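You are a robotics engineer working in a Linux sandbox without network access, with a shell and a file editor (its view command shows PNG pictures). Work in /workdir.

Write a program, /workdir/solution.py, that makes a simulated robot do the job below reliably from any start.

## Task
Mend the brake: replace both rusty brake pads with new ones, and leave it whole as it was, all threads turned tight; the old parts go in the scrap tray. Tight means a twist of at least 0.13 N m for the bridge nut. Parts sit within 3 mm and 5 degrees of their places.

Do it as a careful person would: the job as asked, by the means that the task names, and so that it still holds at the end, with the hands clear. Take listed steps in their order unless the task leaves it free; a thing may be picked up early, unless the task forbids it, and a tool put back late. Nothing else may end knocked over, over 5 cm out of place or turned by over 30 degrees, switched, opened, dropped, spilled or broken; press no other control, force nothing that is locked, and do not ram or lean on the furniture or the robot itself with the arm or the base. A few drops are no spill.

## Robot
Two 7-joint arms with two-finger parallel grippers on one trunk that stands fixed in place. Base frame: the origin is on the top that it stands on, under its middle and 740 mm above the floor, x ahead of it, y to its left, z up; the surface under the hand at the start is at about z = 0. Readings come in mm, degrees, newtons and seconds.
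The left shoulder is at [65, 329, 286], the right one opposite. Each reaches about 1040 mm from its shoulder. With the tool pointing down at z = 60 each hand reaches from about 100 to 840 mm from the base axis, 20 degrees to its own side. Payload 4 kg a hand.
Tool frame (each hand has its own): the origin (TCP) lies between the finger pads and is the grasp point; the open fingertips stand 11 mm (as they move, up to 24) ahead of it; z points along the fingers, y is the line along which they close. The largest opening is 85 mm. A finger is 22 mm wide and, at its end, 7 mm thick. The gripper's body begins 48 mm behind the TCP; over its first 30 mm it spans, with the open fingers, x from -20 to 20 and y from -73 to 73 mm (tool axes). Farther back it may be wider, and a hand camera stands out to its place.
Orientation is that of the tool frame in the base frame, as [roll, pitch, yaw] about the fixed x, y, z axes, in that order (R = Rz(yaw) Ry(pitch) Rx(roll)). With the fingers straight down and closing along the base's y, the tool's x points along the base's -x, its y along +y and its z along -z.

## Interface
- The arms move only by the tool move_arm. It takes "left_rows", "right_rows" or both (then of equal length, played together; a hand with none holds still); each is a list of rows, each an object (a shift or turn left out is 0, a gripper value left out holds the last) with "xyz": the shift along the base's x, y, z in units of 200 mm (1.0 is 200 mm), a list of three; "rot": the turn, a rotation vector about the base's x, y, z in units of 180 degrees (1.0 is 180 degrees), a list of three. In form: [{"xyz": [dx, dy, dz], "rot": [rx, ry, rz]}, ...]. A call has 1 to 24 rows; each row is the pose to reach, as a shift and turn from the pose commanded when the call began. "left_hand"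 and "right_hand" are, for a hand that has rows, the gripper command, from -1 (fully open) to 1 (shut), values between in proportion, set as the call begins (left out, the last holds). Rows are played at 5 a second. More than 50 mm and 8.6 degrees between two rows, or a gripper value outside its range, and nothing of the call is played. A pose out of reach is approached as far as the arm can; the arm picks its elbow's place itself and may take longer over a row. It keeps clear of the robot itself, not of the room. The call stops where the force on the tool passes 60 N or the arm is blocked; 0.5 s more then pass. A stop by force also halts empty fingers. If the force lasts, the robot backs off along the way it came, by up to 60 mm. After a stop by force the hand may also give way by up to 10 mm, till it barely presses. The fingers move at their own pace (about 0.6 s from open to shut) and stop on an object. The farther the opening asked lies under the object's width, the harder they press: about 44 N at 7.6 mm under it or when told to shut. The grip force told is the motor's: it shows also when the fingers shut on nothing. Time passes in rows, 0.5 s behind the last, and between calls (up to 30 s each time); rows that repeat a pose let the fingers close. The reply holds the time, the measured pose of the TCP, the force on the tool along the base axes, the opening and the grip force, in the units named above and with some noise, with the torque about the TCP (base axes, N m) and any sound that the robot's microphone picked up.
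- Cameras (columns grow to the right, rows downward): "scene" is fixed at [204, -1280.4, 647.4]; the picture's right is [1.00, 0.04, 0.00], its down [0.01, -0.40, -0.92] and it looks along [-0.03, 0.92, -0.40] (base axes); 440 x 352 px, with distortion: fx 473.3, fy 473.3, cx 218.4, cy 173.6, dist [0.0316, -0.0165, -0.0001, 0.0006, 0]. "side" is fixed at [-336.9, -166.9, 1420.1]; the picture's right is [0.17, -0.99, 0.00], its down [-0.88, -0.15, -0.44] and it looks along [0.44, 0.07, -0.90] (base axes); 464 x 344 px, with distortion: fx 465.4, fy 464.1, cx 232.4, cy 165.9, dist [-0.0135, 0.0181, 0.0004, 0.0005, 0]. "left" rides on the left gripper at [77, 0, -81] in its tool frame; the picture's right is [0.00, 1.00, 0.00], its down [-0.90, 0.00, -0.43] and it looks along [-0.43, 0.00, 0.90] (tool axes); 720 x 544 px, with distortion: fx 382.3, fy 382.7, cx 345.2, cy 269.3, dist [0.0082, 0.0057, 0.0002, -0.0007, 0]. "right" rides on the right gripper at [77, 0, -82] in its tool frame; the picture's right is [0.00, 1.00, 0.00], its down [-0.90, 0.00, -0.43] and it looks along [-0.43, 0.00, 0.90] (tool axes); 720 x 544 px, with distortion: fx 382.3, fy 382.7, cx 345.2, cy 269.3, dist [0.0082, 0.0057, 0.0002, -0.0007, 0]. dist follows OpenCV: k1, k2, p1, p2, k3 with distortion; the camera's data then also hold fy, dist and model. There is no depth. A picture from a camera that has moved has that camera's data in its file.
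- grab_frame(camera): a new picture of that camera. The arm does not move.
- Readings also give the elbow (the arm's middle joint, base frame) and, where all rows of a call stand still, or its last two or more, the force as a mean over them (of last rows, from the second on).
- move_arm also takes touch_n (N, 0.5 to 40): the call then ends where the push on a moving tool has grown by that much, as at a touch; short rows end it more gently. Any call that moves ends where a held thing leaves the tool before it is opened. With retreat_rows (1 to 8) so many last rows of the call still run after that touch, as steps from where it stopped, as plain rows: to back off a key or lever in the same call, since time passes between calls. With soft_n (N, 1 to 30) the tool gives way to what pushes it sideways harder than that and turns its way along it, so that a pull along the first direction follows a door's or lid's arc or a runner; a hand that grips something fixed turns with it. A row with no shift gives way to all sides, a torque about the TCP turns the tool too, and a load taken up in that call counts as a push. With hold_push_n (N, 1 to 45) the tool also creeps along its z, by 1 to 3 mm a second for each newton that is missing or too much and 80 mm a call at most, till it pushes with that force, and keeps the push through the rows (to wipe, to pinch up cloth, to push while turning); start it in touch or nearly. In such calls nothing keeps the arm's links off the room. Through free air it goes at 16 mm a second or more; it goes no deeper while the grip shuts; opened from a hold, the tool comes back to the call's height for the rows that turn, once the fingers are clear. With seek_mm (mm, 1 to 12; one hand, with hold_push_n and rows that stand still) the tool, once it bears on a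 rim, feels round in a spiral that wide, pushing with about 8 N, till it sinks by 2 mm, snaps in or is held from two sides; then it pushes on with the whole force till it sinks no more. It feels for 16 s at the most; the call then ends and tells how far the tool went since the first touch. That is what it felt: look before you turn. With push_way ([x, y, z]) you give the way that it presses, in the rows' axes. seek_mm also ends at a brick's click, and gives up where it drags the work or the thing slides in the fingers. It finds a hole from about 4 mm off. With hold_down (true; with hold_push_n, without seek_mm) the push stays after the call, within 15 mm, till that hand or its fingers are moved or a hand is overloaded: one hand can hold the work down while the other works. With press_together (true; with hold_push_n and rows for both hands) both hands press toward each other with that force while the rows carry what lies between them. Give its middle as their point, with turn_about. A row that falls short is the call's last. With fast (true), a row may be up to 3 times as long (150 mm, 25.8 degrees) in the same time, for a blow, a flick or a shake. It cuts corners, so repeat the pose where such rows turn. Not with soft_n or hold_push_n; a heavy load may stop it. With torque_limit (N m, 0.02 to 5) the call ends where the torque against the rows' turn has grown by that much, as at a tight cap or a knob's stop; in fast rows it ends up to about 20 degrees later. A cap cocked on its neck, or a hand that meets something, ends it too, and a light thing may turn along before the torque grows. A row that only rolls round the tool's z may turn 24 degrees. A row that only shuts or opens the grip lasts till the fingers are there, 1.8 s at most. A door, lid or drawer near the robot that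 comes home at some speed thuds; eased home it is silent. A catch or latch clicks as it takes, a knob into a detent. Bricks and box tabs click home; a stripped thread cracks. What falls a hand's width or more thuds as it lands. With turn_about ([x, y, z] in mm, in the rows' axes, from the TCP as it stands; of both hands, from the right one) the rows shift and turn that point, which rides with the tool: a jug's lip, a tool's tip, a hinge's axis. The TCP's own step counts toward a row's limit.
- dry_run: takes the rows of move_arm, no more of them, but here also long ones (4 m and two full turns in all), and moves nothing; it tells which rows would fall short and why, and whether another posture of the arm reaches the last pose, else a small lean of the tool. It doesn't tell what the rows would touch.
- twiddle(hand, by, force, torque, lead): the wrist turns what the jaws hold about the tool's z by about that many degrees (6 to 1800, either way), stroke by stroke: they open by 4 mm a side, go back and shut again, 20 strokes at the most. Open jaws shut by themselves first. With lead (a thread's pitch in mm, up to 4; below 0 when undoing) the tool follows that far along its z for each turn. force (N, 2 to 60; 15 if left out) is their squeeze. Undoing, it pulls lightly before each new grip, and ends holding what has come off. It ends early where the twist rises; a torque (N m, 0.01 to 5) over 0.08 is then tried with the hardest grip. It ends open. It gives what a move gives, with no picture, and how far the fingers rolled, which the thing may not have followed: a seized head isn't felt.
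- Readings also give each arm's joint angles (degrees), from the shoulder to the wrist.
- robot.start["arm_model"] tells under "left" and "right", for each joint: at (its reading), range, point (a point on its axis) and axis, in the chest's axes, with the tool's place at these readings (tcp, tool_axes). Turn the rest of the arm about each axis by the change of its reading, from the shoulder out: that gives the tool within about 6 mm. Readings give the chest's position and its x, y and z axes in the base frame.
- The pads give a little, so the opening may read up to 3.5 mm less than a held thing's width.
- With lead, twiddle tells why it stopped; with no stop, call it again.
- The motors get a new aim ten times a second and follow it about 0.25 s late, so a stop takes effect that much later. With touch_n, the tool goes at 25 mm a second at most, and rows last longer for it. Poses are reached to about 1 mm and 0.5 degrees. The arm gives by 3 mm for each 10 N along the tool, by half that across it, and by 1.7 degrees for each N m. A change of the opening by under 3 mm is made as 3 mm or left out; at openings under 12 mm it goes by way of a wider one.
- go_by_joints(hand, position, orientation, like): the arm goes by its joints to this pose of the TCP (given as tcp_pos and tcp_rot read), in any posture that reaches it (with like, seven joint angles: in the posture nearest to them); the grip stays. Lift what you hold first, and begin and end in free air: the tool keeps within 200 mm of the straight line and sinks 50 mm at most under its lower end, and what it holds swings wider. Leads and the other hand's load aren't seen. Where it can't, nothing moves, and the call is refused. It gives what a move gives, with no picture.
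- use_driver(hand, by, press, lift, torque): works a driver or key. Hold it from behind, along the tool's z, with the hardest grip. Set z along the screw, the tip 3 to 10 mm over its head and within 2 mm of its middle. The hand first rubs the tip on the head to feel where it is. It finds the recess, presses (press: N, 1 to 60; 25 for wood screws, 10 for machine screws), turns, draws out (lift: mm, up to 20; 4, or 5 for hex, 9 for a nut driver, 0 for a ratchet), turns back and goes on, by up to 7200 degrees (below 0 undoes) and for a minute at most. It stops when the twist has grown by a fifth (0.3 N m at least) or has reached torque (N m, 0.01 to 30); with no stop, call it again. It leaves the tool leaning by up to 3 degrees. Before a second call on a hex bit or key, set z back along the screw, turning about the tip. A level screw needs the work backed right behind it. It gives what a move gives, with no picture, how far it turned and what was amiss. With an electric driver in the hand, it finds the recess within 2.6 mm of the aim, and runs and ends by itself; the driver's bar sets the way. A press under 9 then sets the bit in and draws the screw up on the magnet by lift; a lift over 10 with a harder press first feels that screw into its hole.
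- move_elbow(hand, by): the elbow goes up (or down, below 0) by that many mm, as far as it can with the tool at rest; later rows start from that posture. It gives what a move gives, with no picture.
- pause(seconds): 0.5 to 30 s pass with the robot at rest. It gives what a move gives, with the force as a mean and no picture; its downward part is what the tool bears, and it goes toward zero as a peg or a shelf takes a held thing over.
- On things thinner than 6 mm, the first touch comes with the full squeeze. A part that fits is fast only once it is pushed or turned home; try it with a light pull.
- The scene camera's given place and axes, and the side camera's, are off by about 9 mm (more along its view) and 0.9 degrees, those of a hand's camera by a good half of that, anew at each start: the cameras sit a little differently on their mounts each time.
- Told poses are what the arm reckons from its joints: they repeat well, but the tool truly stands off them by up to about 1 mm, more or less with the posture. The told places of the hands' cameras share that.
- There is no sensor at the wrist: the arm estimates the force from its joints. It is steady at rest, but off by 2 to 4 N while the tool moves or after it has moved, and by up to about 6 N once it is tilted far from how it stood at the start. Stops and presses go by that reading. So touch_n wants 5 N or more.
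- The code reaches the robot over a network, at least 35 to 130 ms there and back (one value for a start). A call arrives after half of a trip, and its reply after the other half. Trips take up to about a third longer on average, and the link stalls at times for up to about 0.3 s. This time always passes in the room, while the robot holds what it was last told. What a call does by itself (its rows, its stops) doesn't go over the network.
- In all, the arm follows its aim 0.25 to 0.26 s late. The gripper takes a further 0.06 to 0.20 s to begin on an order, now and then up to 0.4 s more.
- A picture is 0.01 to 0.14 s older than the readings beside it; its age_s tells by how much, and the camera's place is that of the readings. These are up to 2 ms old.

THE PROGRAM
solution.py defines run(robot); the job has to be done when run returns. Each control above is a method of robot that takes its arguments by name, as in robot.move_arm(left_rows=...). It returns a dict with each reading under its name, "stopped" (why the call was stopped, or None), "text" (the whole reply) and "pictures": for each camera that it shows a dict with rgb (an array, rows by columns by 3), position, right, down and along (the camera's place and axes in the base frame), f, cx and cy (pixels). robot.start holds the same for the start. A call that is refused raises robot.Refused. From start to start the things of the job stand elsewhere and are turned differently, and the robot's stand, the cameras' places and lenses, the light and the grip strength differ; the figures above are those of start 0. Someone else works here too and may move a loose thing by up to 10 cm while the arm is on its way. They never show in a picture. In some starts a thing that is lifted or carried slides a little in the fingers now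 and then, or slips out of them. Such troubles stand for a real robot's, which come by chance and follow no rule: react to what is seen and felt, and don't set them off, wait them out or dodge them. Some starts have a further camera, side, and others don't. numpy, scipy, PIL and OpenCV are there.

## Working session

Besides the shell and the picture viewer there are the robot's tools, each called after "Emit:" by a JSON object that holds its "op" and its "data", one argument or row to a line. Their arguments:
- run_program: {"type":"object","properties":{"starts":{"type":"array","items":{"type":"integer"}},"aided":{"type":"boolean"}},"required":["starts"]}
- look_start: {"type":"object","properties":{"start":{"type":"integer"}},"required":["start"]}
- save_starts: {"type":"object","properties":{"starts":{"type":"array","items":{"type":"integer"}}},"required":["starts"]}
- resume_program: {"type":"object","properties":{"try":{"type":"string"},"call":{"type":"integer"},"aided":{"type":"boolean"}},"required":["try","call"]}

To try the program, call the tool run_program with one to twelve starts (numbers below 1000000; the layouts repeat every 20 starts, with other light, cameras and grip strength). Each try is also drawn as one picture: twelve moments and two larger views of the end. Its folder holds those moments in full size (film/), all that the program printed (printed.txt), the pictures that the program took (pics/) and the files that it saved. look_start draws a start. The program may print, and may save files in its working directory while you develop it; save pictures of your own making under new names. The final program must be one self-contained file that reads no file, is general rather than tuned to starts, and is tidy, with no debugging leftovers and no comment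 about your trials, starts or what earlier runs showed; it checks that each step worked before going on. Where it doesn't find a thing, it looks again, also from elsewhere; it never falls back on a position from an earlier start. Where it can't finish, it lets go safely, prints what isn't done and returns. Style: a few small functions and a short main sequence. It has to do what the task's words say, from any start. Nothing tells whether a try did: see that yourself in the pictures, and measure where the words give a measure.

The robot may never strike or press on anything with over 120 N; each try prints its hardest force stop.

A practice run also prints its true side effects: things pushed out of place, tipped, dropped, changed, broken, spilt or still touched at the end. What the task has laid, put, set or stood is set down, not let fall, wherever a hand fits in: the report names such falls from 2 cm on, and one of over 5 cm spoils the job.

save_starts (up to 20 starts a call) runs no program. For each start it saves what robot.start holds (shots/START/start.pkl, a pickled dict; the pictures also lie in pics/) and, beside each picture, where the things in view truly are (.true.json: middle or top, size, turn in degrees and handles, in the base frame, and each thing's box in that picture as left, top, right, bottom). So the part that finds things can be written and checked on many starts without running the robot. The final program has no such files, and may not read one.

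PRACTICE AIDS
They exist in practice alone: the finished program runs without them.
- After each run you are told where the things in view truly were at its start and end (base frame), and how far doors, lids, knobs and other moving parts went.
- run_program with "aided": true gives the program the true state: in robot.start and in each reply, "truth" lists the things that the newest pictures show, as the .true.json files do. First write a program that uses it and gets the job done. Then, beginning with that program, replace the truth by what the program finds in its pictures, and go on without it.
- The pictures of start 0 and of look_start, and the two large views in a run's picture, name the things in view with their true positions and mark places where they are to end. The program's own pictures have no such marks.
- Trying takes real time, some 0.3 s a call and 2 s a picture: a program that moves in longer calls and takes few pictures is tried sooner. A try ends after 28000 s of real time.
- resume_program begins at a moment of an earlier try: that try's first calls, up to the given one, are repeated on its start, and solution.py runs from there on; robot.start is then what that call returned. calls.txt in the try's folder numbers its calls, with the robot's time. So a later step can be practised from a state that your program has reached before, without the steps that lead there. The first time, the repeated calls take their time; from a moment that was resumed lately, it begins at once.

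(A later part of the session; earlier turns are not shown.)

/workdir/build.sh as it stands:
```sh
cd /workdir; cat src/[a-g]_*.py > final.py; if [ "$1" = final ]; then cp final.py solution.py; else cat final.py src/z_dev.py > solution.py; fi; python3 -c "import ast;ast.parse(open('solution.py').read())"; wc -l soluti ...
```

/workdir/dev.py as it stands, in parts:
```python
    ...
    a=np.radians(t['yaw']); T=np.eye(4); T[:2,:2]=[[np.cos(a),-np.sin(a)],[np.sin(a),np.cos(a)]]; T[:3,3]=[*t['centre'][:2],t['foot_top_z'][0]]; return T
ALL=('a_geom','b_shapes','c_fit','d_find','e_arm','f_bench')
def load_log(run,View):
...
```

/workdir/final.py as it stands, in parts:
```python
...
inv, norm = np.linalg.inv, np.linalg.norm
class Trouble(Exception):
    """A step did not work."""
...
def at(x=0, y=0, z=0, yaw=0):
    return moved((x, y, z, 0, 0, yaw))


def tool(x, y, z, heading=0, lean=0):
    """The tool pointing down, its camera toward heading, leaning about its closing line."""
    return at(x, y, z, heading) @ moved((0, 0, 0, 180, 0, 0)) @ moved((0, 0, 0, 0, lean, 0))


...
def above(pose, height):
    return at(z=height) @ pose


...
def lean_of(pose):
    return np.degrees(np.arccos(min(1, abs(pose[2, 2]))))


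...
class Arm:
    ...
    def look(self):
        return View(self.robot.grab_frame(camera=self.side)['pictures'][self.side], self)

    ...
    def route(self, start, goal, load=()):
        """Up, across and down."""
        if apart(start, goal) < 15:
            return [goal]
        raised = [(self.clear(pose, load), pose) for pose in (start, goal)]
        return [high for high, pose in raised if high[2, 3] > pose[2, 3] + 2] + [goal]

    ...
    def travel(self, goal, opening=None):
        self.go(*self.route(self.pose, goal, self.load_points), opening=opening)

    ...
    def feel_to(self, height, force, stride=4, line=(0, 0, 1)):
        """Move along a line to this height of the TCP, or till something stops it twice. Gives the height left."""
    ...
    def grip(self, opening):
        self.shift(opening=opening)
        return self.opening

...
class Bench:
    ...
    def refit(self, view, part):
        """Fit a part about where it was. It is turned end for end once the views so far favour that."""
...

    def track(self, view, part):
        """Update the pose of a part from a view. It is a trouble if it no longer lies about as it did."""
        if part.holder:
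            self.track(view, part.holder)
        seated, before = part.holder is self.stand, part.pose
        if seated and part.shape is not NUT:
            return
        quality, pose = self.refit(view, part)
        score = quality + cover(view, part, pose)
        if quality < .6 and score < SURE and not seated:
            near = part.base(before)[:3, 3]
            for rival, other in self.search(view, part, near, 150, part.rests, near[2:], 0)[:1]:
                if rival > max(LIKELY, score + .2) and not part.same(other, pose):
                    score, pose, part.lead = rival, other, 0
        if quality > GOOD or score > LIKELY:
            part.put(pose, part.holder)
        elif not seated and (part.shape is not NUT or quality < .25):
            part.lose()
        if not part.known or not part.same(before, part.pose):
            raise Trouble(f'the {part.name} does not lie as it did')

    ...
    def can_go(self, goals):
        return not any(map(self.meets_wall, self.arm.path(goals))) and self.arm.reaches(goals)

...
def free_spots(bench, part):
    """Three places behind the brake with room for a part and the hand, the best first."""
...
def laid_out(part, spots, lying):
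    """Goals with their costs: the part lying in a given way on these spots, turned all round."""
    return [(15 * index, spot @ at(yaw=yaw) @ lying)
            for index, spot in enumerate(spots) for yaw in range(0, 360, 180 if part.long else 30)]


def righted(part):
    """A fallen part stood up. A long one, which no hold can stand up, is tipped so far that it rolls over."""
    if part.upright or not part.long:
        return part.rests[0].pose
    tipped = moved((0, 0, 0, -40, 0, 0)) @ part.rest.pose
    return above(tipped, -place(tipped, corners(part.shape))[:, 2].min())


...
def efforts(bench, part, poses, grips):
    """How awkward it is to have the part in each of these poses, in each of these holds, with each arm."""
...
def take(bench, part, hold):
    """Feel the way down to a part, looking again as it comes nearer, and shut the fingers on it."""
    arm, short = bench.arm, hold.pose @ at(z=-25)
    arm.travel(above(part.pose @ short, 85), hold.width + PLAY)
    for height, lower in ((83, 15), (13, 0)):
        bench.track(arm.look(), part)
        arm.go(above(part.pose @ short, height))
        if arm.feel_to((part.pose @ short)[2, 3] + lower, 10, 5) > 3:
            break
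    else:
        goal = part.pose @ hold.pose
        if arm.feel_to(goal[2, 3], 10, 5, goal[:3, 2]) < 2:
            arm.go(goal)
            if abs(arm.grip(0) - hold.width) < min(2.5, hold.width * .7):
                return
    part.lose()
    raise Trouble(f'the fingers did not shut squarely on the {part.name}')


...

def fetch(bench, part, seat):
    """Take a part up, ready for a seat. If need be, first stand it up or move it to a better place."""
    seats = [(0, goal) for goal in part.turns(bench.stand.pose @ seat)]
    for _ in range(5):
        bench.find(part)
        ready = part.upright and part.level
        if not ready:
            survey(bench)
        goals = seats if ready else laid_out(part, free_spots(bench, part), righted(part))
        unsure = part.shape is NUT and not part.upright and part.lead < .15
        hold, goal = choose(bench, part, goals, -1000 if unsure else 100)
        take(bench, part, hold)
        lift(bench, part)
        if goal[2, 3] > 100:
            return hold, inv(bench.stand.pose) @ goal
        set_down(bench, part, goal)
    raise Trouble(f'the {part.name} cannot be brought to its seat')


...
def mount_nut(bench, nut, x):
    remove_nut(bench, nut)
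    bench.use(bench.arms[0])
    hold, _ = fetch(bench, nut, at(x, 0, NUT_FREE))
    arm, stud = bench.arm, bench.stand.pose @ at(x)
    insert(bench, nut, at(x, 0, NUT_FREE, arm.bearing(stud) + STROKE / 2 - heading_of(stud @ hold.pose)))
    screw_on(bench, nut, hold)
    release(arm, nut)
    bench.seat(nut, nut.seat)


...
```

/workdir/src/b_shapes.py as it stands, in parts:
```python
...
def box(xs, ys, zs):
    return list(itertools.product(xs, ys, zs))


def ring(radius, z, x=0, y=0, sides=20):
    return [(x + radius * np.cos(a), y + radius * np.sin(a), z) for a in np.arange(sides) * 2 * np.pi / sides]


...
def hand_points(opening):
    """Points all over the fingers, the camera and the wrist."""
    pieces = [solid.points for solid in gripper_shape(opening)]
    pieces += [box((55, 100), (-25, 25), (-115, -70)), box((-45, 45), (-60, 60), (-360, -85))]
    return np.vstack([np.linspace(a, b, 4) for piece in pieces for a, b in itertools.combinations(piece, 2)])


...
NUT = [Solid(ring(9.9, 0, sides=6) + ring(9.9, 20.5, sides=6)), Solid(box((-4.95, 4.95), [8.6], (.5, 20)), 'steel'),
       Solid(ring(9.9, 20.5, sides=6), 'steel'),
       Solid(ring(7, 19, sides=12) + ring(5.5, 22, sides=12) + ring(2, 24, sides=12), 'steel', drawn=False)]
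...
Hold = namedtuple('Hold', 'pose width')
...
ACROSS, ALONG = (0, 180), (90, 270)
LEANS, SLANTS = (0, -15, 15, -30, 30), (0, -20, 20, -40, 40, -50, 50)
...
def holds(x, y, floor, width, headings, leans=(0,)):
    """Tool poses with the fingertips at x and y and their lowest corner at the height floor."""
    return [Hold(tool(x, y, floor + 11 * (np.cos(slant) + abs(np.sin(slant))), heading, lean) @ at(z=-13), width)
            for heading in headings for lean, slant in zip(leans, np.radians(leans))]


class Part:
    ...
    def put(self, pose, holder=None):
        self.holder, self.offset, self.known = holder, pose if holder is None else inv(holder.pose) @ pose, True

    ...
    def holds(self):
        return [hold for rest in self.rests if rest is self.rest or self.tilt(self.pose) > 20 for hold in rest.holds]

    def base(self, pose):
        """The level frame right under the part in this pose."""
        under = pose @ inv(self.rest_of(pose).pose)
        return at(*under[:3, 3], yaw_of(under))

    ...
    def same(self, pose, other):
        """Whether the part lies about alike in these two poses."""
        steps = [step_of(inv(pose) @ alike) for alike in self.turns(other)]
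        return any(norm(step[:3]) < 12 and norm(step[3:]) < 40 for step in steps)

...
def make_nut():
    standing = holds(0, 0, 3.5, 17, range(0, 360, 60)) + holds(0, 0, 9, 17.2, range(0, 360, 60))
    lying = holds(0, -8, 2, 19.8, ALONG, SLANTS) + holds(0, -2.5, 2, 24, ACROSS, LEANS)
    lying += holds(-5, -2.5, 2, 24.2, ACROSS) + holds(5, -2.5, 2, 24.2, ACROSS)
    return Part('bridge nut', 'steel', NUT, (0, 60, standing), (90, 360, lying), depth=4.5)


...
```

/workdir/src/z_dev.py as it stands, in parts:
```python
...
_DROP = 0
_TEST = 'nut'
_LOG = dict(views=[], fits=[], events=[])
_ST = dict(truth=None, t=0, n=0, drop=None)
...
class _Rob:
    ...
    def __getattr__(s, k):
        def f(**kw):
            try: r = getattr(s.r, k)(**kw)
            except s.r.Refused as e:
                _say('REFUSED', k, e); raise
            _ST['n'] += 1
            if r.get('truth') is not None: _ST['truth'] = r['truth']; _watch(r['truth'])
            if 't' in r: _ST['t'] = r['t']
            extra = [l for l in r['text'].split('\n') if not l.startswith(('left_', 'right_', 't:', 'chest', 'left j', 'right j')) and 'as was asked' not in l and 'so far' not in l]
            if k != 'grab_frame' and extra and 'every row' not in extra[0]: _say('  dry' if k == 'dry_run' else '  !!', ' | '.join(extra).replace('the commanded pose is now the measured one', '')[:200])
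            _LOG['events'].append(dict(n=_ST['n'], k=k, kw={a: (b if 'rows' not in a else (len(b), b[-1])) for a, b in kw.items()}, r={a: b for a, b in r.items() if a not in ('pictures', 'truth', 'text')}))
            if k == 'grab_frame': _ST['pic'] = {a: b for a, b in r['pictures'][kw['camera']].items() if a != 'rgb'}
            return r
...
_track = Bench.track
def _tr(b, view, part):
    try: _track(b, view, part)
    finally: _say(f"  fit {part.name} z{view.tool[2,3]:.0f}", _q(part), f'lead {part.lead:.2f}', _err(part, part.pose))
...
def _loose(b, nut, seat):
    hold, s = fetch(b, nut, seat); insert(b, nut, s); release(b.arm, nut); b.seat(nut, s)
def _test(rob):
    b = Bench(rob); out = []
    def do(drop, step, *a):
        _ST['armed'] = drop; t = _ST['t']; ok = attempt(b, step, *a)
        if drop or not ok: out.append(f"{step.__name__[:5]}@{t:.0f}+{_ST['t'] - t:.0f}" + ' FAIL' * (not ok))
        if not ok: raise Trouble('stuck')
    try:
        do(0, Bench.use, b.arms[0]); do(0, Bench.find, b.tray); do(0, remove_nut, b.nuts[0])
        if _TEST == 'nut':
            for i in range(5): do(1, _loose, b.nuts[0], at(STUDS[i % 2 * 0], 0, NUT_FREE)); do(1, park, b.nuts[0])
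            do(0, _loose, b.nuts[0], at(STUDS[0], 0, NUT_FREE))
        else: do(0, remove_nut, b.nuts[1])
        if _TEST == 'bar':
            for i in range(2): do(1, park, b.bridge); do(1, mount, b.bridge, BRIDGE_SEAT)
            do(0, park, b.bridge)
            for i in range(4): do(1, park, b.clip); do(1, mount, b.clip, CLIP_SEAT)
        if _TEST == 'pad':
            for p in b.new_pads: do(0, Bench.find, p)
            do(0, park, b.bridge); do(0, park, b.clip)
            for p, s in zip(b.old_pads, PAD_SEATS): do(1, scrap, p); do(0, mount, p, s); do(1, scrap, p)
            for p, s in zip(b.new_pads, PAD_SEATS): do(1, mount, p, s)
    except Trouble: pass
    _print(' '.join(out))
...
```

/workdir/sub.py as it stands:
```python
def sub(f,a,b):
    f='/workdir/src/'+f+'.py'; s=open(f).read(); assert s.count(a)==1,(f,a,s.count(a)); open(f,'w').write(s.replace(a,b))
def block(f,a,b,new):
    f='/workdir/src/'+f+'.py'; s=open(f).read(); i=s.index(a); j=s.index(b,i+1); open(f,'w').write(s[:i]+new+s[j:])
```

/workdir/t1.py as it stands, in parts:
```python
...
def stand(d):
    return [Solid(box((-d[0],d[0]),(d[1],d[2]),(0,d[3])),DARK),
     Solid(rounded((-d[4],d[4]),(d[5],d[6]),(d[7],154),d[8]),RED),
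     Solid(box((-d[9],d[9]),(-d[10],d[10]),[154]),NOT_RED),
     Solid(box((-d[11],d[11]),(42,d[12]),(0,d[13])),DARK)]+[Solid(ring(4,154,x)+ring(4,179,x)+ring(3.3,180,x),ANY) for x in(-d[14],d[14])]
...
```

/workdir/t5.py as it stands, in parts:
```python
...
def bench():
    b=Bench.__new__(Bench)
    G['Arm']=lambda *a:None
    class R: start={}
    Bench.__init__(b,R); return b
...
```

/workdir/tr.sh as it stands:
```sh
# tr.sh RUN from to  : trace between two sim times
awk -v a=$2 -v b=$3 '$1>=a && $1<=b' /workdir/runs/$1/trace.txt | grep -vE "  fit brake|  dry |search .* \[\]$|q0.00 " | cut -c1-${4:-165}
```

View /workdir/v/o.png

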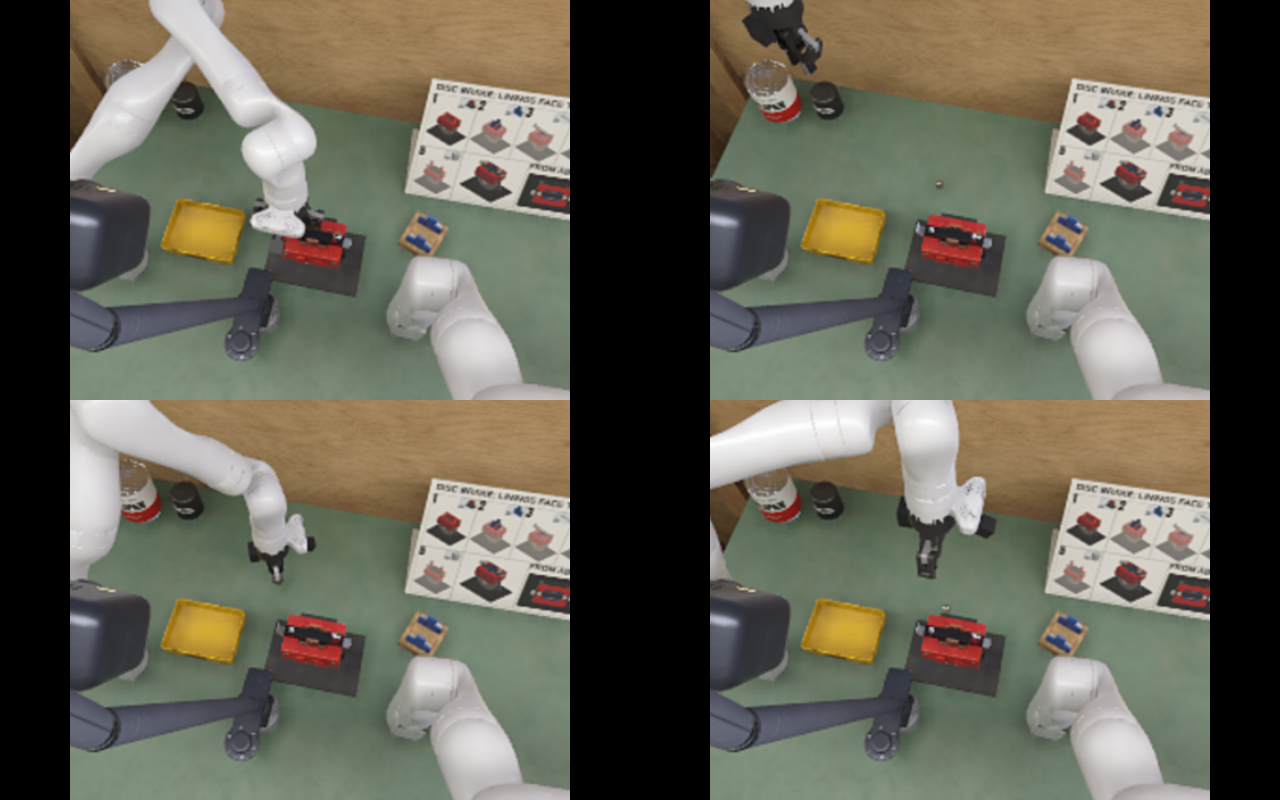

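```bash
cd /workdir && python3 - <<'E'
from sub import *
sub('b_shapes', """    pieces += [box((55, 100), (-25, 25), (-115, -70)), box((-45, 45), (-60, 60), (-360, -85))]
""", """    pieces += [box((55, 95), (-18, 18), (-115, -75)), box((-20, 20), (-65, 65), (-60, -85)),
               box((-65, -30), (-20, 20), (-85, -130)), box((30, 80), (-50, 50), (-165, -205)),
               ring(45, -85, sides=8) + ring(50, -360, sides=8)]
""")
sub('b_shapes', """    standing = holds(0, 0, 3.5, 17, range(0, 360, 60)) + holds(0, 0, 9, 17.2, range(0, 360, 60))
""", """    standing = holds(0, 0, 3.5, 17, range(0, 360, 60)) + holds(0, 0, 9, 17.2, range(0, 360, 60), (0, -25, 25))
""")
sub('g_job', """def fetch(bench, part, seat):""", '''def tell_ends(bench, nut):
    """Look at a lying nut from both ends, as far as there is room, to tell its bore from its dome."""
    arm = bench.arm
    for hand in [nut.base(nut.pose) @ at(yaw=heading) @ tool(20, 0, 55) for heading in ALONG]:
        effort = efforts(bench, nut, [nut.pose], [Hold(inv(nut.pose) @ hand, 73)])[0, 0, bench.arms.index(arm)]
        if nut.lead < .3 and effort < 140 and bench.can_go(arm.route(arm.pose, hand)):
            arm.travel(above(hand, 60), 85)
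            arm.feel_to(hand[2, 3], 10, 5)
            nut.put(bench.refit(arm.look(), nut)[1])
    return nut.lead > .15


def fetch(bench, part, seat):''')
sub('g_job', """        goals = seats if ready else laid_out(part, free_spots(bench, part), righted(part))
        unsure = part.shape is NUT and not part.upright and part.lead < .15
""", """        unsure = part.shape is NUT and not part.upright and not tell_ends(bench, part)
        goals = seats if ready else laid_out(part, free_spots(bench, part), righted(part))
""")
sub('g_job', """    arm, stud = bench.arm, bench.stand.pose @ at(x)
""", """    arm, stud = bench.arm, bench.stand.pose @ at(x)
    if lean_of(hold.pose) > 5:
        raise Trouble('the nut has to be taken anew, straight from above')
""")
sub('z_dev', """    hold, s = fetch(b, nut, seat); insert""", """    hold, s = fetch(b, nut, seat)
    if lean_of(hold.pose) > 5: raise Trouble('anew')
    insert""")
sub('z_dev', "do(1, park, b.nuts[0])\n", "do(1, remove_nut, b.nuts[0])\n")
E
python3 t19.py 019_start21:1110:nut0 | cut -c1-70 | grep -v inf; sh tr.sh 019_start18 740 1110 | grep -vE "  load |  took |search" | head -50
```

```text
part [-59.62 100.06   8.8 ] axis [-0.75 -0.66  0.  ] [array([-10., 190
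740 #527 ===== park bridge nut cpu 61
748 #532 choose left bridge nut w17 rest0>0 lean 0>0 twist 30 11 [-47   0 176] [-10 180   0] cpu 62
751 #534   fit bridge nut z312 q0.59 lead 0.40 err [0.4 0.6 0.5] -2.3
755 #537   fit bridge nut z243 q0.66 lead 0.40 err [0.2 0.3 0.5] -0.2
765 #545 ** the bridge nut does not come free
778 #559 measure bridge nut 0.51 tilt 0 [109 -50  16] err [ -60.2  -55.1 -163.9] rest1
783 #565 measure bridge nut 0.47 tilt 0 [109 -51  16] err [ -61.4  -55.3 -163.9] rest1
793 #576 measure bridge nut 0.54 tilt 0 [   9 -222    9] err [-209.6   38.6 -171.4] rest1
799 #582 measure bridge nut 0.62 tilt 0 [ 340 -115    0] err [-114.8 -292.5 -168. ] -10.0
810 #592 measure bridge nut 0.49 tilt 0 [-424  332    9] err [ 341.6  369.8 -178.4] rest1
816 #598 measure bridge nut 0.00 tilt 0 [-46  -6 154] err [ -5.8  -0.5 -21.4] -30.0
820 #604 measure bridge nut 0.00 tilt 0 [-353 -166    0] err [-165.8  306.1 -175. ] -30.0
827 #613 measure bridge nut 0.55 tilt 0 [   3 -191    9] err [-201.8   48.4 -171.4] rest1
837 #622 measure bridge nut 0.48 tilt 0 [-411  348    9] err [ 338.5  372.3 -178.4] rest1
854 #632 measure bridge nut 0.00 tilt 0 [345 300   0] err [ 300.2 -298.  -168.3] 0.0
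862 #642 measure bridge nut 0.50 tilt 0 [-424  333    9] err [ 342.4  369.8 -178.4] rest1
867 #648 measure bridge nut 0.27 tilt 0 [-285  -72    9] err [ -82.9  233.7 -178.4] rest1
873 #657 measure bridge nut 0.55 tilt 0 [-70   0 154] err [ -0.   23.5 -21. ] -25.1
895 #672 measure bridge nut 0.60 tilt 0 [304 201   9] err [ 197.4 -268.  -171.4] rest1
902 #680 measure bridge nut 0.62 tilt 0 [  59 -213    0] err [-212.4  -11.5 -168. ] -20.4
910 #689 measure bridge nut 0.63 tilt 0 [-76 -60  16] err [ -59.7   16.9 -170.9] rest1
913 #695 measure bridge nut 0.45 tilt 0 [-93 -31  16] err [ -42.4   44.2 -170.9] rest1
918 #701 measure bridge nut 0.00 tilt 0 [-365 -181    0] err [-181.3  318.3 -175. ] -30.0
924 #710 measure bridge nut 0.49 tilt 0 [65 35 16] err [  44.8   -9.7 -163.9] rest1
930 #719 measure bridge nut 0.55 tilt 0 [139 361   0] err [ 360.8  -91.6 -168. ] -18.8
938 #725 measure bridge nut 0.00 tilt 0 [-227 -110    1] err [-109.7  180.7 -174. ] -30.0
947 #734 measure bridge nut 0.00 tilt 0 [ -46 -160    1] err [-160.    -0.4 -173.6] -30.0
959 #744 measure bridge nut 0.51 tilt 0 [-418  339    9] err [ 330.4  379.5 -178.4] rest1
1000 #762 calibrated right [ 75.66  -2.97 -70.72 -19.05 -19.88  88.47] err [ 0.2  0.8 -0. ] -0.6
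1009 #771 measure bridge nut 0.53 tilt 0 [-112  -56   16] err [ -62.5   56.8 -170.9] rest1
1015 #777 measure bridge nut 0.30 tilt 0 [ 332 -103    9] err [-118.4 -283.5 -171.4] rest1
1023 #786 measure bridge nut 0.00 tilt 0 [325 249   1] err [ 245.3 -279.4 -166.6] 0.0
1032 #795 measure bridge nut 0.00 tilt 0 [187 -19   1] err [ -20.9 -138.7 -167.2] 0.0
1038 #804 measure bridge nut 0.25 tilt 0 [ 333 -123    9] err [-114.3 -284.2 -171.4] rest1
1048 #815 measure bridge nut 0.65 tilt 0 [  41 -215    0] err [-215.2    9.  -168. ] 9.6
1062 #827 measure bridge nut 0.55 tilt 0 [51 51  8] err [  50.4   -3.5 -160.5] 0.1
1068 #833 measure bridge nut 0.50 tilt 0 [55 48  8] err [  48.    -7.3 -160.5] -20.1
1076 #842 measure bridge nut 1.08 tilt 0 [-47   0 176] err [0.2 0.9 0.7] 0.0
1085 #847 choose right bridge nut w17 rest0>0 lean 0>0 twist 17 8 [-47   0 176] [-10 180   0] cpu 108
1087 #849   fit bridge nut z312 q0.79 lead 0.40 err [-0.1  0.7  0.6] -1.4
1092 #852   fit bridge nut z243 q0.64 lead 0.40 err [-0.1  0.4  0.6] -1.3
1110 #868   fit bridge nut z79 q0.78 lead 0.40 err [ 0.3 -0.6  0. ] -0.1
1110 #868 ===== _loose bridge nut cpu 109
```

```bash
cd /workdir && python3 - <<'E'
from sub import *
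sub('b_shapes', """    lying += holds(-5, -2.5, 2, 24.2, ACROSS) + holds(5, -2.5, 2, 24.2, ACROSS)
""", """    lying += holds(-5, -2.5, 2, 24.2, ACROSS) + holds(5, -2.5, 2, 24.2, ACROSS)
    lying += holds(0, -1, 2, 29, range(45, 360, 90), LEANS)
""")
sub('g_job', """            if abs(arm.grip(0) - hold.width) < min(2.5, hold.width * .7):
                return
""", """            arm.grip(0)
            if any(abs(arm.opening - width) < min(2.5, width * .7) for _, width in part.holds):
                return
""")
E
python3 t19.py 019_start21:1110:nut0 | cut -c1-70 | grep -v inf; sh build.sh
```

```text
part [-59.62 100.06   8.8 ] axis [-0.75 -0.66  0.  ] [array([-10., 190
29 15 dir [-0.  -0.3 -1. ] cam [0.1 1. ] cost 121.0 [np.float64(3.0), 
29 30 dir [-0.  -0.5 -0.9] cam [0.1 0.9] cost 141.0 [np.float64(2.0), 
29 30 dir [-0.  -0.5 -0.9] cam [-0.1 -0.9] cost 141.0 [np.float64(21.0
1529 solution.py
```

Emit:
{"op": "run_program", "data": {
  "starts": [18,21,3,13],
  "aided": true
}}

```text
start 18: the program ran to its end; ended at 1677 s after 1106 calls; force stops 0; side effects: none; picture: runs/020_start18/film.png
truly, at the start (base frame, mm): new brake pad middle [107.0, -132.0, 42.0], turned -118.0 degrees; new brake pad middle [156.0, -158.0, 42.0], turned -118.0 degrees; pad retainer clip middle [200.0, 50.0, 164.0], turned -90.0 degrees; black caliper bridge middle [200.0, 50.0, 162.0], turned -90.0 degrees; bridge nut middle [200.0, 97.0, 180.0], turned -90.0 degrees; bridge nut middle [200.0, 3.0, 180.0], turned -90.0 degrees; rusty brake pad middle [188.0, 50.0, 145.0], turned -90.0 degrees; rusty brake pad middle [212.0, 50.0, 145.0], turned 90.0 degrees; scrap top [210.0, 320.0, 4.0], turned -90.0 degrees; brake stand middle [205.0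, 50.0, 90.0], turned -90.0 degrees; black spin-on filter middle [550.0, 470.0, 41.0], turned -90.0 degrees; caliper paint can middle [530.0, 600.0, 63.0], turned -90.0 degrees; brake leaflet middle [484.0, -292.0, 133.0], turned -90.0 degrees; slotted pad block middle [132.0, -145.0, 11.0], turned -118.0 degrees; scrap tray middle [210.0, 320.0, 18.0], turned -90.0 degrees
truly, at the end (base frame, mm): new brake pad middle [107.0, -132.0, 42.0], turned -118.0 degrees; new brake pad middle [156.0, -158.0, 42.0], turned -118.0 degrees; pad retainer clip middle [200.0, 50.0, 164.0], turned -90.0 degrees; black caliper bridge middle [200.0, 50.0, 162.0], turned -90.0 degrees; bridge nut middle [200.0, 97.0, 187.0], turned -120.0 degrees; bridge nut middle [200.0, 3.0, 180.0], turned -90.0 degrees; rusty brake pad middle [188.0, 50.0, 145.0], turned -90.0 degrees; rusty brake pad middle [212.0, 50.0, 145.0], turned 90.0 degrees; scrap top [210.0, 320.0, 4.0], turned -90.0 degrees; brake stand middle [205.0, 50.0, 90.0], turned -90.0 degrees; scrap tray middle [210.0, 320.0, 18.0], turned -90.0 degrees; slotted pad block middle [132.0, -145.0, 11.0], turned -118.0 degrees
_loos@198+170 remov@368+68 _loos@436+256 remov@693+78 _loos@770+198 remov@968+74 _loos@1043+188 remov@1231+52 _loos@1282+312 remov@1594+50

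start 21: the program ran to its end; ended at 588 s after 316 calls; force stops 0; side effects: none; picture: runs/020_start21/film.png
truly, at the start (base frame, mm): new brake pad middle [228.0, -332.0, 42.0], turned -112.0 degrees; new brake pad middle [280.0, -353.0, 42.0], turned -112.0 degrees; pad retainer clip middle [150.0, -100.0, 164.0], turned -90.0 degrees; black caliper bridge middle [150.0, -100.0, 162.0], turned -90.0 degrees; bridge nut middle [150.0, -53.0, 180.0], turned -90.0 degrees; bridge nut middle [150.0, -147.0, 180.0], turned -90.0 degrees; rusty brake pad middle [138.0, -100.0, 145.0], turned -90.0 degrees; rusty brake pad middle [162.0, -100.0, 145.0], turned 90.0 degrees; scrap top [160.0, 170.0, 4.0], turned -90.0 degrees; brake leaflet middle [463.0, -495.0, 133.0], turned -89.0 degrees; brake stand middle [155.0, -100.0, 90.0], turned -90.0 degrees
truly, at the end (base frame, mm): new brake pad middle [228.0, -332.0, 42.0], turned -112.0 degrees; new brake pad middle [280.0, -353.0, 42.0], turned -112.0 degrees; pad retainer clip middle [150.0, -99.0, 164.0], turned -90.0 degrees; black caliper bridge middle [150.0, -99.0, 162.0], turned -90.0 degrees; bridge nut middle [448.0, 275.0, 9.0], turned -26.0 degrees; bridge nut middle [150.0, -146.0, 180.0], turned -90.0 degrees; rusty brake pad middle [138.0, -99.0, 145.0], turned -90.0 degrees; rusty brake pad middle [161.0, -99.0, 145.0], turned 90.0 degrees; scrap top [160.0, 170.0, 4.0], turned -90.0 degrees; caliper paint can middle [478.0, 454.0, 63.0], turned -89.0 degrees; black spin-on filter middle [500.0, 320.0, 41.0], turned -90.0 degrees; scrap tray middle [160.0, 170.0, 18.0], turned -90.0 degrees
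_loos@182+406 FAIL

start 3: the program ran to its end; ended at 2125 s after 1790 calls; force stops 0; side effects: none; picture: runs/020_start3/film.png
truly, at the start (base frame, mm): new brake pad middle [182.0, -244.0, 42.0], turned -103.0 degrees; new brake pad middle [237.0, -256.0, 42.0], turned -103.0 degrees; pad retainer clip middle [200.0, 50.0, 164.0], turned -90.0 degrees; black caliper bridge middle [200.0, 50.0, 162.0], turned -90.0 degrees; bridge nut middle [200.0, 97.0, 180.0], turned -90.0 degrees; bridge nut middle [200.0, 3.0, 180.0], turned -90.0 degrees; rusty brake pad middle [188.0, 50.0, 145.0], turned -90.0 degrees; rusty brake pad middle [212.0, 50.0, 145.0], turned 90.0 degrees; scrap top [210.0, 320.0, 4.0], turned -90.0 degrees; brake stand middle [205.0, 50.0, 90.0], turned -90.0 degrees; brake leaflet middle [481.0, -252.0, 133.0], turned -90.0 degrees; scrap tray middle [210.0, 320.0, 18.0], turned -90.0 degrees; slotted pad block middle [210.0, -250.0, 11.0], turned -103.0 degrees; black spin-on filter middle [550.0, 470.0, 41.0], turned -90.0 degrees
truly, at the end (base frame, mm): new brake pad middle [182.0, -244.0, 42.0], turned -103.0 degrees; new brake pad middle [237.0, -256.0, 42.0], turned -103.0 degrees; pad retainer clip middle [200.0, 51.0, 164.0], turned -90.0 degrees; black caliper bridge middle [200.0, 51.0, 162.0], turned -90.0 degrees; bridge nut middle [200.0, 98.0, 187.0], turned 0.0 degrees; bridge nut middle [200.0, 4.0, 180.0], turned -90.0 degrees; rusty brake pad middle [188.0, 50.0, 145.0], turned -90.0 degrees; rusty brake pad middle [211.0, 50.0, 145.0], turned 90.0 degrees; scrap top [210.0, 320.0, 4.0], turned -90.0 degrees; brake stand middle [205.0, 51.0, 90.0], turned -90.0 degrees; scrap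 tray middle [210.0, 320.0, 18.0], turned -90.0 degrees; slotted pad block middle [210.0, -250.0, 11.0], turned -103.0 degrees
_loos@189+116 remov@305+64 _loos@369+217 remov@586+117 _loos@703+174 remov@877+61 _loos@938+105 remov@1043+506 _loos@1549+426 remov@1975+63

start 13: the program ran to its end; ended at 4695 s after 5322 calls; force stops 0; side effects: bk nut0 on the floor; picture: runs/020_start13/film.png
truly, at the start (base frame, mm): new brake pad middle [180.0, -322.0, 42.0], turned -111.0 degrees; new brake pad middle [232.0, -343.0, 42.0], turned -111.0 degrees; pad retainer clip middle [150.0, -100.0, 164.0], turned -90.0 degrees; black caliper bridge middle [150.0, -100.0, 162.0], turned -90.0 degrees; bridge nut middle [150.0, -53.0, 180.0], turned -90.0 degrees; bridge nut middle [150.0, -147.0, 180.0], turned -90.0 degrees; rusty brake pad middle [138.0, -100.0, 145.0], turned -90.0 degrees; rusty brake pad middle [162.0, -100.0, 145.0], turned 90.0 degrees; scrap top [160.0, 170.0, 4.0], turned -90.0 degrees; brake leaflet middle [435.0, -503.0, 133.0], turned -85.0 degrees; slotted pad block middle [206.0, -333.0, 11.0], turned -111.0 degrees; brake stand middle [155.0, -100.0, 90.0], turned -90.0 degrees
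truly, at the end (base frame, mm): new brake pad middle [180.0, -322.0, 42.0], turned -111.0 degrees; new brake pad middle [232.0, -343.0, 42.0], turned -111.0 degrees; pad retainer clip middle [148.0, -100.0, 164.0], turned -89.0 degrees; black caliper bridge middle [148.0, -100.0, 162.0], turned -89.0 degrees; bridge nut middle [405.0, -326.0, -731.0], turned -28.0 degrees; bridge nut middle [149.0, -147.0, 180.0], turned -89.0 degrees; rusty brake pad middle [137.0, -100.0, 145.0], turned -89.0 degrees; rusty brake pad middle [160.0, -100.0, 145.0], turned 91.0 degrees; scrap top [160.0, 171.0, 4.0], turned -90.0 degrees; brake stand middle [153.0, -100.0, 90.0], turned -89.0 degrees
_loos@176+84 remov@260+59 _loos@319+288 remov@607+85 _loos@692+126 remov@818+50 _loos@868+187 remov@1055+50 _loos@1105+198 remov@1302+3050 _loos@4352+340 FAIL
```

```bash
cd /workdir && sh tr.sh 020_start21 195 600 | grep -vE "  load |  took " | grep -E "\*\*|INJ|measure|TILT 90" | head -30; echo; sh tr.sh 020_start13 1302 1800 | grep -vE "  load |  took " | grep -E "\*\*|INJ|measure|choose|!!" | head -40
```

```text
209 #97 INJECTED DROP bridge nut [-80 179 236]
211 #99 ** the bridge nut was dropped for the test
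221 #107   search bridge nut at [-80 180 401] [(1.12, '[ 75.8 372.9  -1.5] rest1 TILT 90'), (1.12, '[ 77.1 369.5  -1.9] rest1 TILT 90')]
227 #113 measure bridge nut 0.49 tilt 0 [-456  325    9] err [ 80.8 401.9  -0.4] rest1 TILT 90
237 #125 measure bridge nut 0.00 tilt 0 [ -62 -186    1] err [-186.2  108.9 -167.6] 0.0
240 #128   search bridge nut at [ 70  72 400] [(0.96, '[-191.3  117.  -171.4] rest1'), (0.91, '[ -35.  -260.6   -0.9] rest1 TILT 90')]
244 #134 measure bridge nut 0.00 tilt 0 [193 216   0] err [ -35.  -258.8    2.6] -27.0 TILT 90
248 #140 measure bridge nut 0.77 tilt 0 [190 -55   9] err [ -68.2 -140.7 -171.4] rest1
252 #143   search bridge nut at [-170   80  400] [(1.38, '[ 2.3 -2.9  0.6] rest1 TILT 90'), (1.24, '[-0.7 -1.3  0.9] rest1 TILT 90')]
258 #149 measure bridge nut 1.20 tilt 0 [-59 261   9] err [ 0.5  0.3 -0.4] rest1 TILT 90
282 #161   fit bridge nut z131 q0.58 lead 0.40 err [-0.2  0.2 -0.4] rest1 TILT 90
287 #164   fit bridge nut z61 q0.49 lead 0.40 err [-0.5  0.6 -0.4] rest1 TILT 90
335 #194 ** the bridge nut slipped out of the fingers
353 #202   search bridge nut at [-29 183 400] [(1.21, '[-0.6  0.3  0.1] rest1 TILT 90'), (1.2, '[-2.6 -2.5 -0. ] rest1 TILT 90')]
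359 #208 measure bridge nut 1.39 tilt 0 [-38 197   9] err [-1.3  0.3 -0.4] rest1 TILT 90
382 #220   fit bridge nut z126 q0.77 lead 0.40 err [-1.2 -0.4 -0.4] rest1 TILT 90
387 #223   fit bridge nut z56 q0.76 lead 0.40 err [-2.  -1.6 -0.3] rest1 TILT 90
400 #232 ** the bridge nut slipped out of the fingers
411 #240   search bridge nut at [-71 183 401] [(1.23, '[2.4 2.  2. ] rest1 TILT 90'), (1.14, '[-187.6  112.4 -170.6] rest1')]
417 #246 measure bridge nut 1.19 tilt 0 [-367  293    9] err [ 0.9  3.  -0.4] rest1 TILT 90
446 #258   fit bridge nut z126 q0.41 lead 0.00 err [59.2 96.1 -0.4] rest1 TILT 90
446 #258 ** the bridge nut does not lie as it did
473 #268 ** the left arm did not get to [491. 382. 135.]
502 #280   fit bridge nut z137 q0.59 lead 0.00 err [-1.7  1.  -0.4] rest1 TILT 90
502 #280 ** the bridge nut does not lie as it did
560 #305   fit bridge nut z126 q0.45 lead 0.00 err [61.  96.3 -0.4] rest1 TILT 90
560 #305 ** the bridge nut does not lie as it did
588 #316   fit bridge nut z135 q0.49 lead 0.00 err [-1.6  0.7 -0.4] rest1 TILT 90
588 #316 ** the bridge nut does not lie as it did

1332 #917 choose left bridge nut w17 rest0>0 lean 0>0 twist 107 -2 [-47   0 235] [-10 180   0] cpu 128
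1334 #918 INJECTED DROP bridge nut [-37  49 235]
1335 #919   !! heard: thud, thud, thud
1336 #920   !! heard: thud, thud, thud
1336 #920 ** the bridge nut was dropped for the test
1353 #934 measure bridge nut 0.57 tilt 0 [55 47  7] err [  46.2   -7.1 -160.5] 28.7
1358 #940 measure bridge nut 0.00 tilt 0 [ 79   0 153] err [ -0.7 -31.6 -14.7] -1.0
1369 #955 measure bridge nut 0.00 tilt 0 [ -71 -185   -1] err [-186.9  117.  -169.2] -1.0
1375 #961 measure bridge nut 0.77 tilt 0 [-51  50   7] err [  48.2   98.8 -160.5] -0.8
1382 #970 measure bridge nut 0.00 tilt 0 [-468  -89    0] err [ -93.2  514.4 -167.8] -1.0
1385 #976 measure bridge nut 0.30 tilt 0 [-402  -42    9] err [ -52.2  459.6 -171.4] rest1
1396 #988 measure bridge nut 0.48 tilt 0 [-403  352    9] err [ 339.6  461.6 -171.4] rest1
1405 #1000 measure bridge nut 0.27 tilt 0 [-111 -145    0] err [-146.5  156.6 -168. ] -20.9
1412 #1012 measure bridge nut 0.23 tilt 0 [-111 -146    0] err [-147.4  156.5 -168. ] -12.6
1423 #1024 measure bridge nut 0.49 tilt 0 [-403  351    9] err [ 338.9  461.9 -171.4] rest1
1428 #1030 measure bridge nut 0.46 tilt 0 [-403  351    9] err [ 338.8  462.3 -171.4] rest1
1438 #1039 measure bridge nut 0.33 tilt 0 [-390 -112    9] err [-123.5  445.6 -171.4] rest1
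1445 #1050 measure bridge nut 0.39 tilt 0 [-108 -198    9] err [-209.9  159.1 -171.4] rest1
1450 #1060 measure bridge nut 0.61 tilt 0 [-154 -138    9] err [-152.2  199.9 -171.4] rest1
1462 #1071 measure bridge nut 0.46 tilt 0 [61 34 16] err [  44.3   -7.2 -163.9] rest1
1465 #1077 measure bridge nut 0.00 tilt 0 [-19 -62 150] err [-63.5  65.1 -18.4] -1.0
1476 #1092 measure bridge nut 0.47 tilt 0 [-112 -139    0] err [-140.7  157.9 -168. ] -21.2
1483 #1104 measure bridge nut 0.31 tilt 0 [-110 -144    0] err [-145.6  156.2 -168. ] -10.9
1490 #1113 measure bridge nut 0.00 tilt 0 [-424  -65    0] err [ -69.9  470.4 -168. ] -1.0
1498 #1122 measure bridge nut 0.42 tilt 0 [-126  -89    0] err [ -90.7  172.2 -168. ] 18.7
1501 #1128 measure bridge nut 0.00 tilt 0 [-186 -104    0] err [-107.   231.8 -168.3] -1.0
1505 #1138 measure bridge nut 0.50 tilt 0 [-150 -141    9] err [-154.2  200.  -171.4] rest1
1512 #1147 measure bridge nut 0.46 tilt 0 [-456  337    0] err [ 331.9  505.4 -168. ] -1.0
1524 #1159 measure bridge nut 0.52 tilt 0 [-450  330    9] err [ 331.7  509.8 -171.4] rest1
1529 #1165 measure bridge nut 0.50 tilt 0 [-403  351    9] err [ 339.4  462.1 -171.4] rest1
1542 #1182 measure bridge nut 0.00 tilt 0 [ -58 -169   -1] err [-170.2  103.5 -168.7] -1.0
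1582 #1208 measure bridge nut 0.00 tilt 0 [194 350   0] err [ 350.9 -144.2 -167.9] -1.0
1592 #1223 measure bridge nut 0.51 tilt 0 [ -83 -233    0] err [-234.5  128.9 -168. ] 28.6
1600 #1235 measure bridge nut 0.50 tilt 0 [ -85 -234    0] err [-235.6  130.3 -168. ] 28.1
1608 #1244 measure bridge nut 0.17 tilt 0 [176 -70   9] err [ -80.7 -132.9 -171.4] rest1
1612 #1250 measure bridge nut 0.37 tilt 0 [ 247 -185    9] err [-194.7 -206.4 -171.4] rest1
1615 #1256 measure bridge nut 0.20 tilt 0 [176 -75   9] err [ -85.4 -133.3 -171.4] rest1
1622 #1265 measure bridge nut 0.25 tilt 0 [180 -65   9] err [ -76.2 -135.  -171.4] rest1
1625 #1271 measure bridge nut 0.46 tilt 0 [-60  -1 154] err [ -2.5 107.4 -14. ] -12.7
1633 #1284 measure bridge nut 0.55 tilt 0 [ -52 -156    9] err [-168.7   96.7 -171.4] rest1
```

```bash
cd /workdir && sh tr.sh 020_start21 258 475 | grep -v search | cut -c1-150
```

```text
258 #149 measure bridge nut 1.20 tilt 0 [-59 261   9] err [ 0.5  0.3 -0.4] rest1 TILT 90
278 #159 choose left bridge nut w20 rest1>0 lean 40>50 twist 24 85 [-59 260   9] [-30 180   0] cpu 18
282 #161   fit bridge nut z131 q0.58 lead 0.40 err [-0.2  0.2 -0.4] rest1 TILT 90
287 #164   fit bridge nut z61 q0.49 lead 0.40 err [-0.5  0.6 -0.4] rest1 TILT 90
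293 #169   took bridge nut 19.6 [-1.1 -0.7  0.6]
297 #172   load bridge nut q0.49 [ 0.  -1.3 -0.   0.   0.   0. ] err [ 0.1  0.2 -1.6] rest1 TILT 90
302 #174   load bridge nut q0.24 [0. 0. 0. 0. 0. 0.] err [-1.1 -0.2 -0.1] -10.3
309 #180   fit bridge nut z70 q0.50 lead 0.40 err [-0.9  0.2 -0.4] 0.3
319 #183 choose left bridge nut w17 rest0>0 lean 0>0 twist -22 -13 [-30 180   0] [-47   0 176] cpu 21
322 #185   fit bridge nut z137 q0.51 lead 0.40 err [ 0.3 -2.3 -0.4] -5.9
326 #188   fit bridge nut z67 q0.42 lead 0.40 err [ 0.4 -0.7 -0.4] -11.1
333 #193   took bridge nut 17.3 [-0.3 -1.3  1.8]
335 #194   !! stopped in row 6 (left hand): the held thing left the tool; 
335 #194 ** the bridge nut slipped out of the fingers
359 #208 measure bridge nut 1.39 tilt 0 [-38 197   9] err [-1.3  0.3 -0.4] rest1 TILT 90
378 #218 choose left bridge nut w20 rest1>0 lean 50>40 twist 86 -68 [-38 198   9] [-110  180    0] cpu 29
382 #220   fit bridge nut z126 q0.77 lead 0.40 err [-1.2 -0.4 -0.4] rest1 TILT 90
387 #223   fit bridge nut z56 q0.76 lead 0.40 err [-2.  -1.6 -0.3] rest1 TILT 90
393 #228   took bridge nut 19.6 [0.4 0.9 0.8]
398 #231   load bridge nut q0.74 [ 0.   0.7  0.   0.   0.  -0. ] err [-0.7 -1.5  0.4] rest1 TILT 90
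400 #232   !! heard: thud | stopped in row 7 (left hand): the held thing left the tool; 
400 #232 ** the bridge nut slipped out of the fingers
417 #246 measure bridge nut 1.19 tilt 0 [-367  293    9] err [ 0.9  3.  -0.4] rest1 TILT 90
442 #256 choose left bridge nut w20 rest1>0 lean 50>40 twist -69 -4 [-388  302    9] [-10 180   0] cpu 37
446 #258   fit bridge nut z126 q0.41 lead 0.00 err [59.2 96.1 -0.4] rest1 TILT 90
446 #258 ** the bridge nut does not lie as it did
470 #267 choose left bridge nut w24 rest1>1 lean 30>30 twist -53 39 [-462  350    9] [ -1 175   9] cpu 42
473 #268 ** the left arm did not get to [491. 382. 135.]
```

```bash
cd /workdir && python3 - <<'E'
from sub import *
sub('f_bench', """                    score, pose, part.lead = rival, other, 0
""", """                    quality = score = 0
""")
sub('g_job', """            nut.put(bench.refit(arm.look(), nut)[1])
""", """            bench.track(arm.look(), nut, may_turn=True)
""")
sub('f_bench', "def track(self, view, part):", "def track(self, view, part, may_turn=False):")
sub('f_bench', "if not part.known or not part.same(before, part.pose):", "if not part.known or not (may_turn or part.same(before, part.pose)):")
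sub('z_dev', """def _tr(b, view, part):
    try: _track(b, view, part)""", """def _tr(b, view, part, **k):
    try: _track(b, view, part, **k)""")
sub('z_dev', "_TEST = 'nut'", "_TEST = 'bar'")
sub('z_dev', "        if not ok: raise Trouble('stuck')", "        if not ok or _ST['t'] > 1800: raise Trouble('stuck')")
sub('z_dev', "            _ST['n'] += 1\n", "            _ST['n'] += 1\n            if _ST['t'] > 2600: raise SystemError('too long')\n")
E
sh build.sh
```

```text
1530 solution.py
```

Emit:
{"op": "run_program", "data": {
  "starts": [4,12,7],
  "aided": true
}}

```text
start 4: the program ran to its end; ended at 627 s after 420 calls; force stops 0; side effects: none; picture: runs/021_start4/film.png
truly, at the start (base frame, mm): new brake pad middle [381.0, -343.0, 42.0], turned -69.0 degrees; new brake pad middle [433.0, -323.0, 42.0], turned -69.0 degrees; pad retainer clip middle [318.0, -106.0, 164.0], turned -45.0 degrees; black caliper bridge middle [318.0, -106.0, 162.0], turned -45.0 degrees; bridge nut middle [285.0, -73.0, 180.0], turned -45.0 degrees; bridge nut middle [351.0, -139.0, 180.0], turned -45.0 degrees; rusty brake pad middle [310.0, -114.0, 145.0], turned -45.0 degrees; rusty brake pad middle [326.0, -98.0, 145.0], turned 135.0 degrees; scrap top [134.0, 92.0, 4.0], turned -45.0 degrees; brake stand middle [322.0, -102.0, 90.0], turned -45.0 degrees; slotted pad block middle [407.0, -333.0, 11.0], turned -69.0 degrees
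truly, at the end (base frame, mm): new brake pad middle [381.0, -343.0, 42.0], turned -69.0 degrees; new brake pad middle [433.0, -323.0, 42.0], turned -69.0 degrees; pad retainer clip middle [318.0, -106.0, 164.0], turned -45.0 degrees; black caliper bridge middle [319.0, -106.0, 162.0], turned -45.0 degrees; bridge nut middle [375.0, 91.0, 12.0], turned 105.0 degrees; bridge nut middle [319.0, 148.0, 12.0], turned -135.0 degrees; rusty brake pad middle [310.0, -114.0, 145.0], turned -45.0 degrees; rusty brake pad middle [326.0, -98.0, 145.0], turned 135.0 degrees; scrap top [134.0, 92.0, 4.0], turned -45.0 degrees; brake stand middle [321.0, -103.0, 90.0], turned -45.0 degrees
park@308+147 mount@456+171 FAIL

start 12: the program ran to its end; ended at 704 s after 471 calls; force stops 0; side effects: bk bridge was dropped, not set down; bk spring was dropped, not set down; picture: runs/021_start12/film.png
truly, at the start (base frame, mm): new brake pad middle [270.0, -241.0, 42.0], turned -104.0 degrees; new brake pad middle [325.0, -255.0, 42.0], turned -104.0 degrees; pad retainer clip middle [200.0, -50.0, 164.0], turned -90.0 degrees; black caliper bridge middle [200.0, -50.0, 162.0], turned -90.0 degrees; bridge nut middle [200.0, -3.0, 180.0], turned -90.0 degrees; bridge nut middle [200.0, -97.0, 180.0], turned -90.0 degrees; rusty brake pad middle [188.0, -50.0, 145.0], turned -90.0 degrees; rusty brake pad middle [212.0, -50.0, 145.0], turned 90.0 degrees; scrap top [210.0, 220.0, 4.0], turned -90.0 degrees; brake leaflet middle [504.0, -451.0, 133.0], turned -90.0 degrees; brake stand middle [205.0, -50.0, 90.0], turned -90.0 degrees; slotted pad block middle [298.0, -248.0, 11.0], turned -104.0 degrees; black spin-on filter middle [550.0, 370.0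, 41.0], turned -90.0 degrees; scrap tray middle [210.0, 220.0, 18.0], turned -90.0 degrees
truly, at the end (base frame, mm): new brake pad middle [270.0, -241.0, 42.0], turned -104.0 degrees; new brake pad middle [325.0, -255.0, 42.0], turned -104.0 degrees; pad retainer clip middle [302.0, 124.0, 10.0], turned -91.0 degrees; black caliper bridge middle [470.0, 12.0, 6.0], turned -90.0 degrees; bridge nut middle [401.0, 22.0, 12.0], turned 91.0 degrees; bridge nut middle [412.0, 83.0, 12.0], turned 95.0 degrees; rusty brake pad middle [188.0, -50.0, 145.0], turned -90.0 degrees; rusty brake pad middle [211.0, -50.0, 145.0], turned 90.0 degrees; scrap top [210.0, 220.0, 4.0], turned -90.0 degrees
park@313+40 mount@353+146 park@499+39 mount@538+71 park@640+43 mount@683+21 FAIL

start 7: the program ran to its end; ended at 822 s after 508 calls; force stops 0; side effects: none; picture: runs/021_start7/film.png
truly, at the start (base frame, mm): new brake pad middle [110.0, -171.0, 42.0], turned -103.0 degrees; new brake pad middle [164.0, -184.0, 42.0], turned -103.0 degrees; pad retainer clip middle [200.0, 50.0, 164.0], turned -90.0 degrees; black caliper bridge middle [200.0, 50.0, 162.0], turned -90.0 degrees; bridge nut middle [200.0, 97.0, 180.0], turned -90.0 degrees; bridge nut middle [200.0, 3.0, 180.0], turned -90.0 degrees; rusty brake pad middle [188.0, 50.0, 145.0], turned -90.0 degrees; rusty brake pad middle [212.0, 50.0, 145.0], turned 90.0 degrees; scrap top [210.0, 320.0, 4.0], turned -90.0 degrees; brake stand middle [205.0, 50.0, 90.0], turned -90.0 degrees; black spin-on filter middle [550.0, 470.0, 41.0], turned -90.0 degrees; caliper paint can middle [530.0, 600.0, 63.0], turned -90.0 degrees; scrap tray middle [210.0, 320.0, 18.0], turned -90.0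 degrees
truly, at the end (base frame, mm): new brake pad middle [110.0, -171.0, 42.0], turned -103.0 degrees; new brake pad middle [164.0, -184.0, 42.0], turned -103.0 degrees; pad retainer clip middle [424.0, 109.0, 10.0], turned -89.0 degrees; black caliper bridge middle [378.0, 187.0, 6.0], turned -90.0 degrees; bridge nut middle [155.0, 201.0, 9.0], turned 11.0 degrees; bridge nut middle [379.0, 59.0, 12.0], turned 0.0 degrees; rusty brake pad middle [187.0, 50.0, 145.0], turned -90.0 degrees; rusty brake pad middle [210.0, 50.0, 145.0], turned 90.0 degrees; scrap top [210.0, 321.0, 4.0], turned -91.0 degrees; brake stand middle [203.0, 50.0, 90.0], turned -90.0 degrees
park@326+45 mount@371+113 park@484+43 mount@527+126 park@686+70 mount@756+66 FAIL
```

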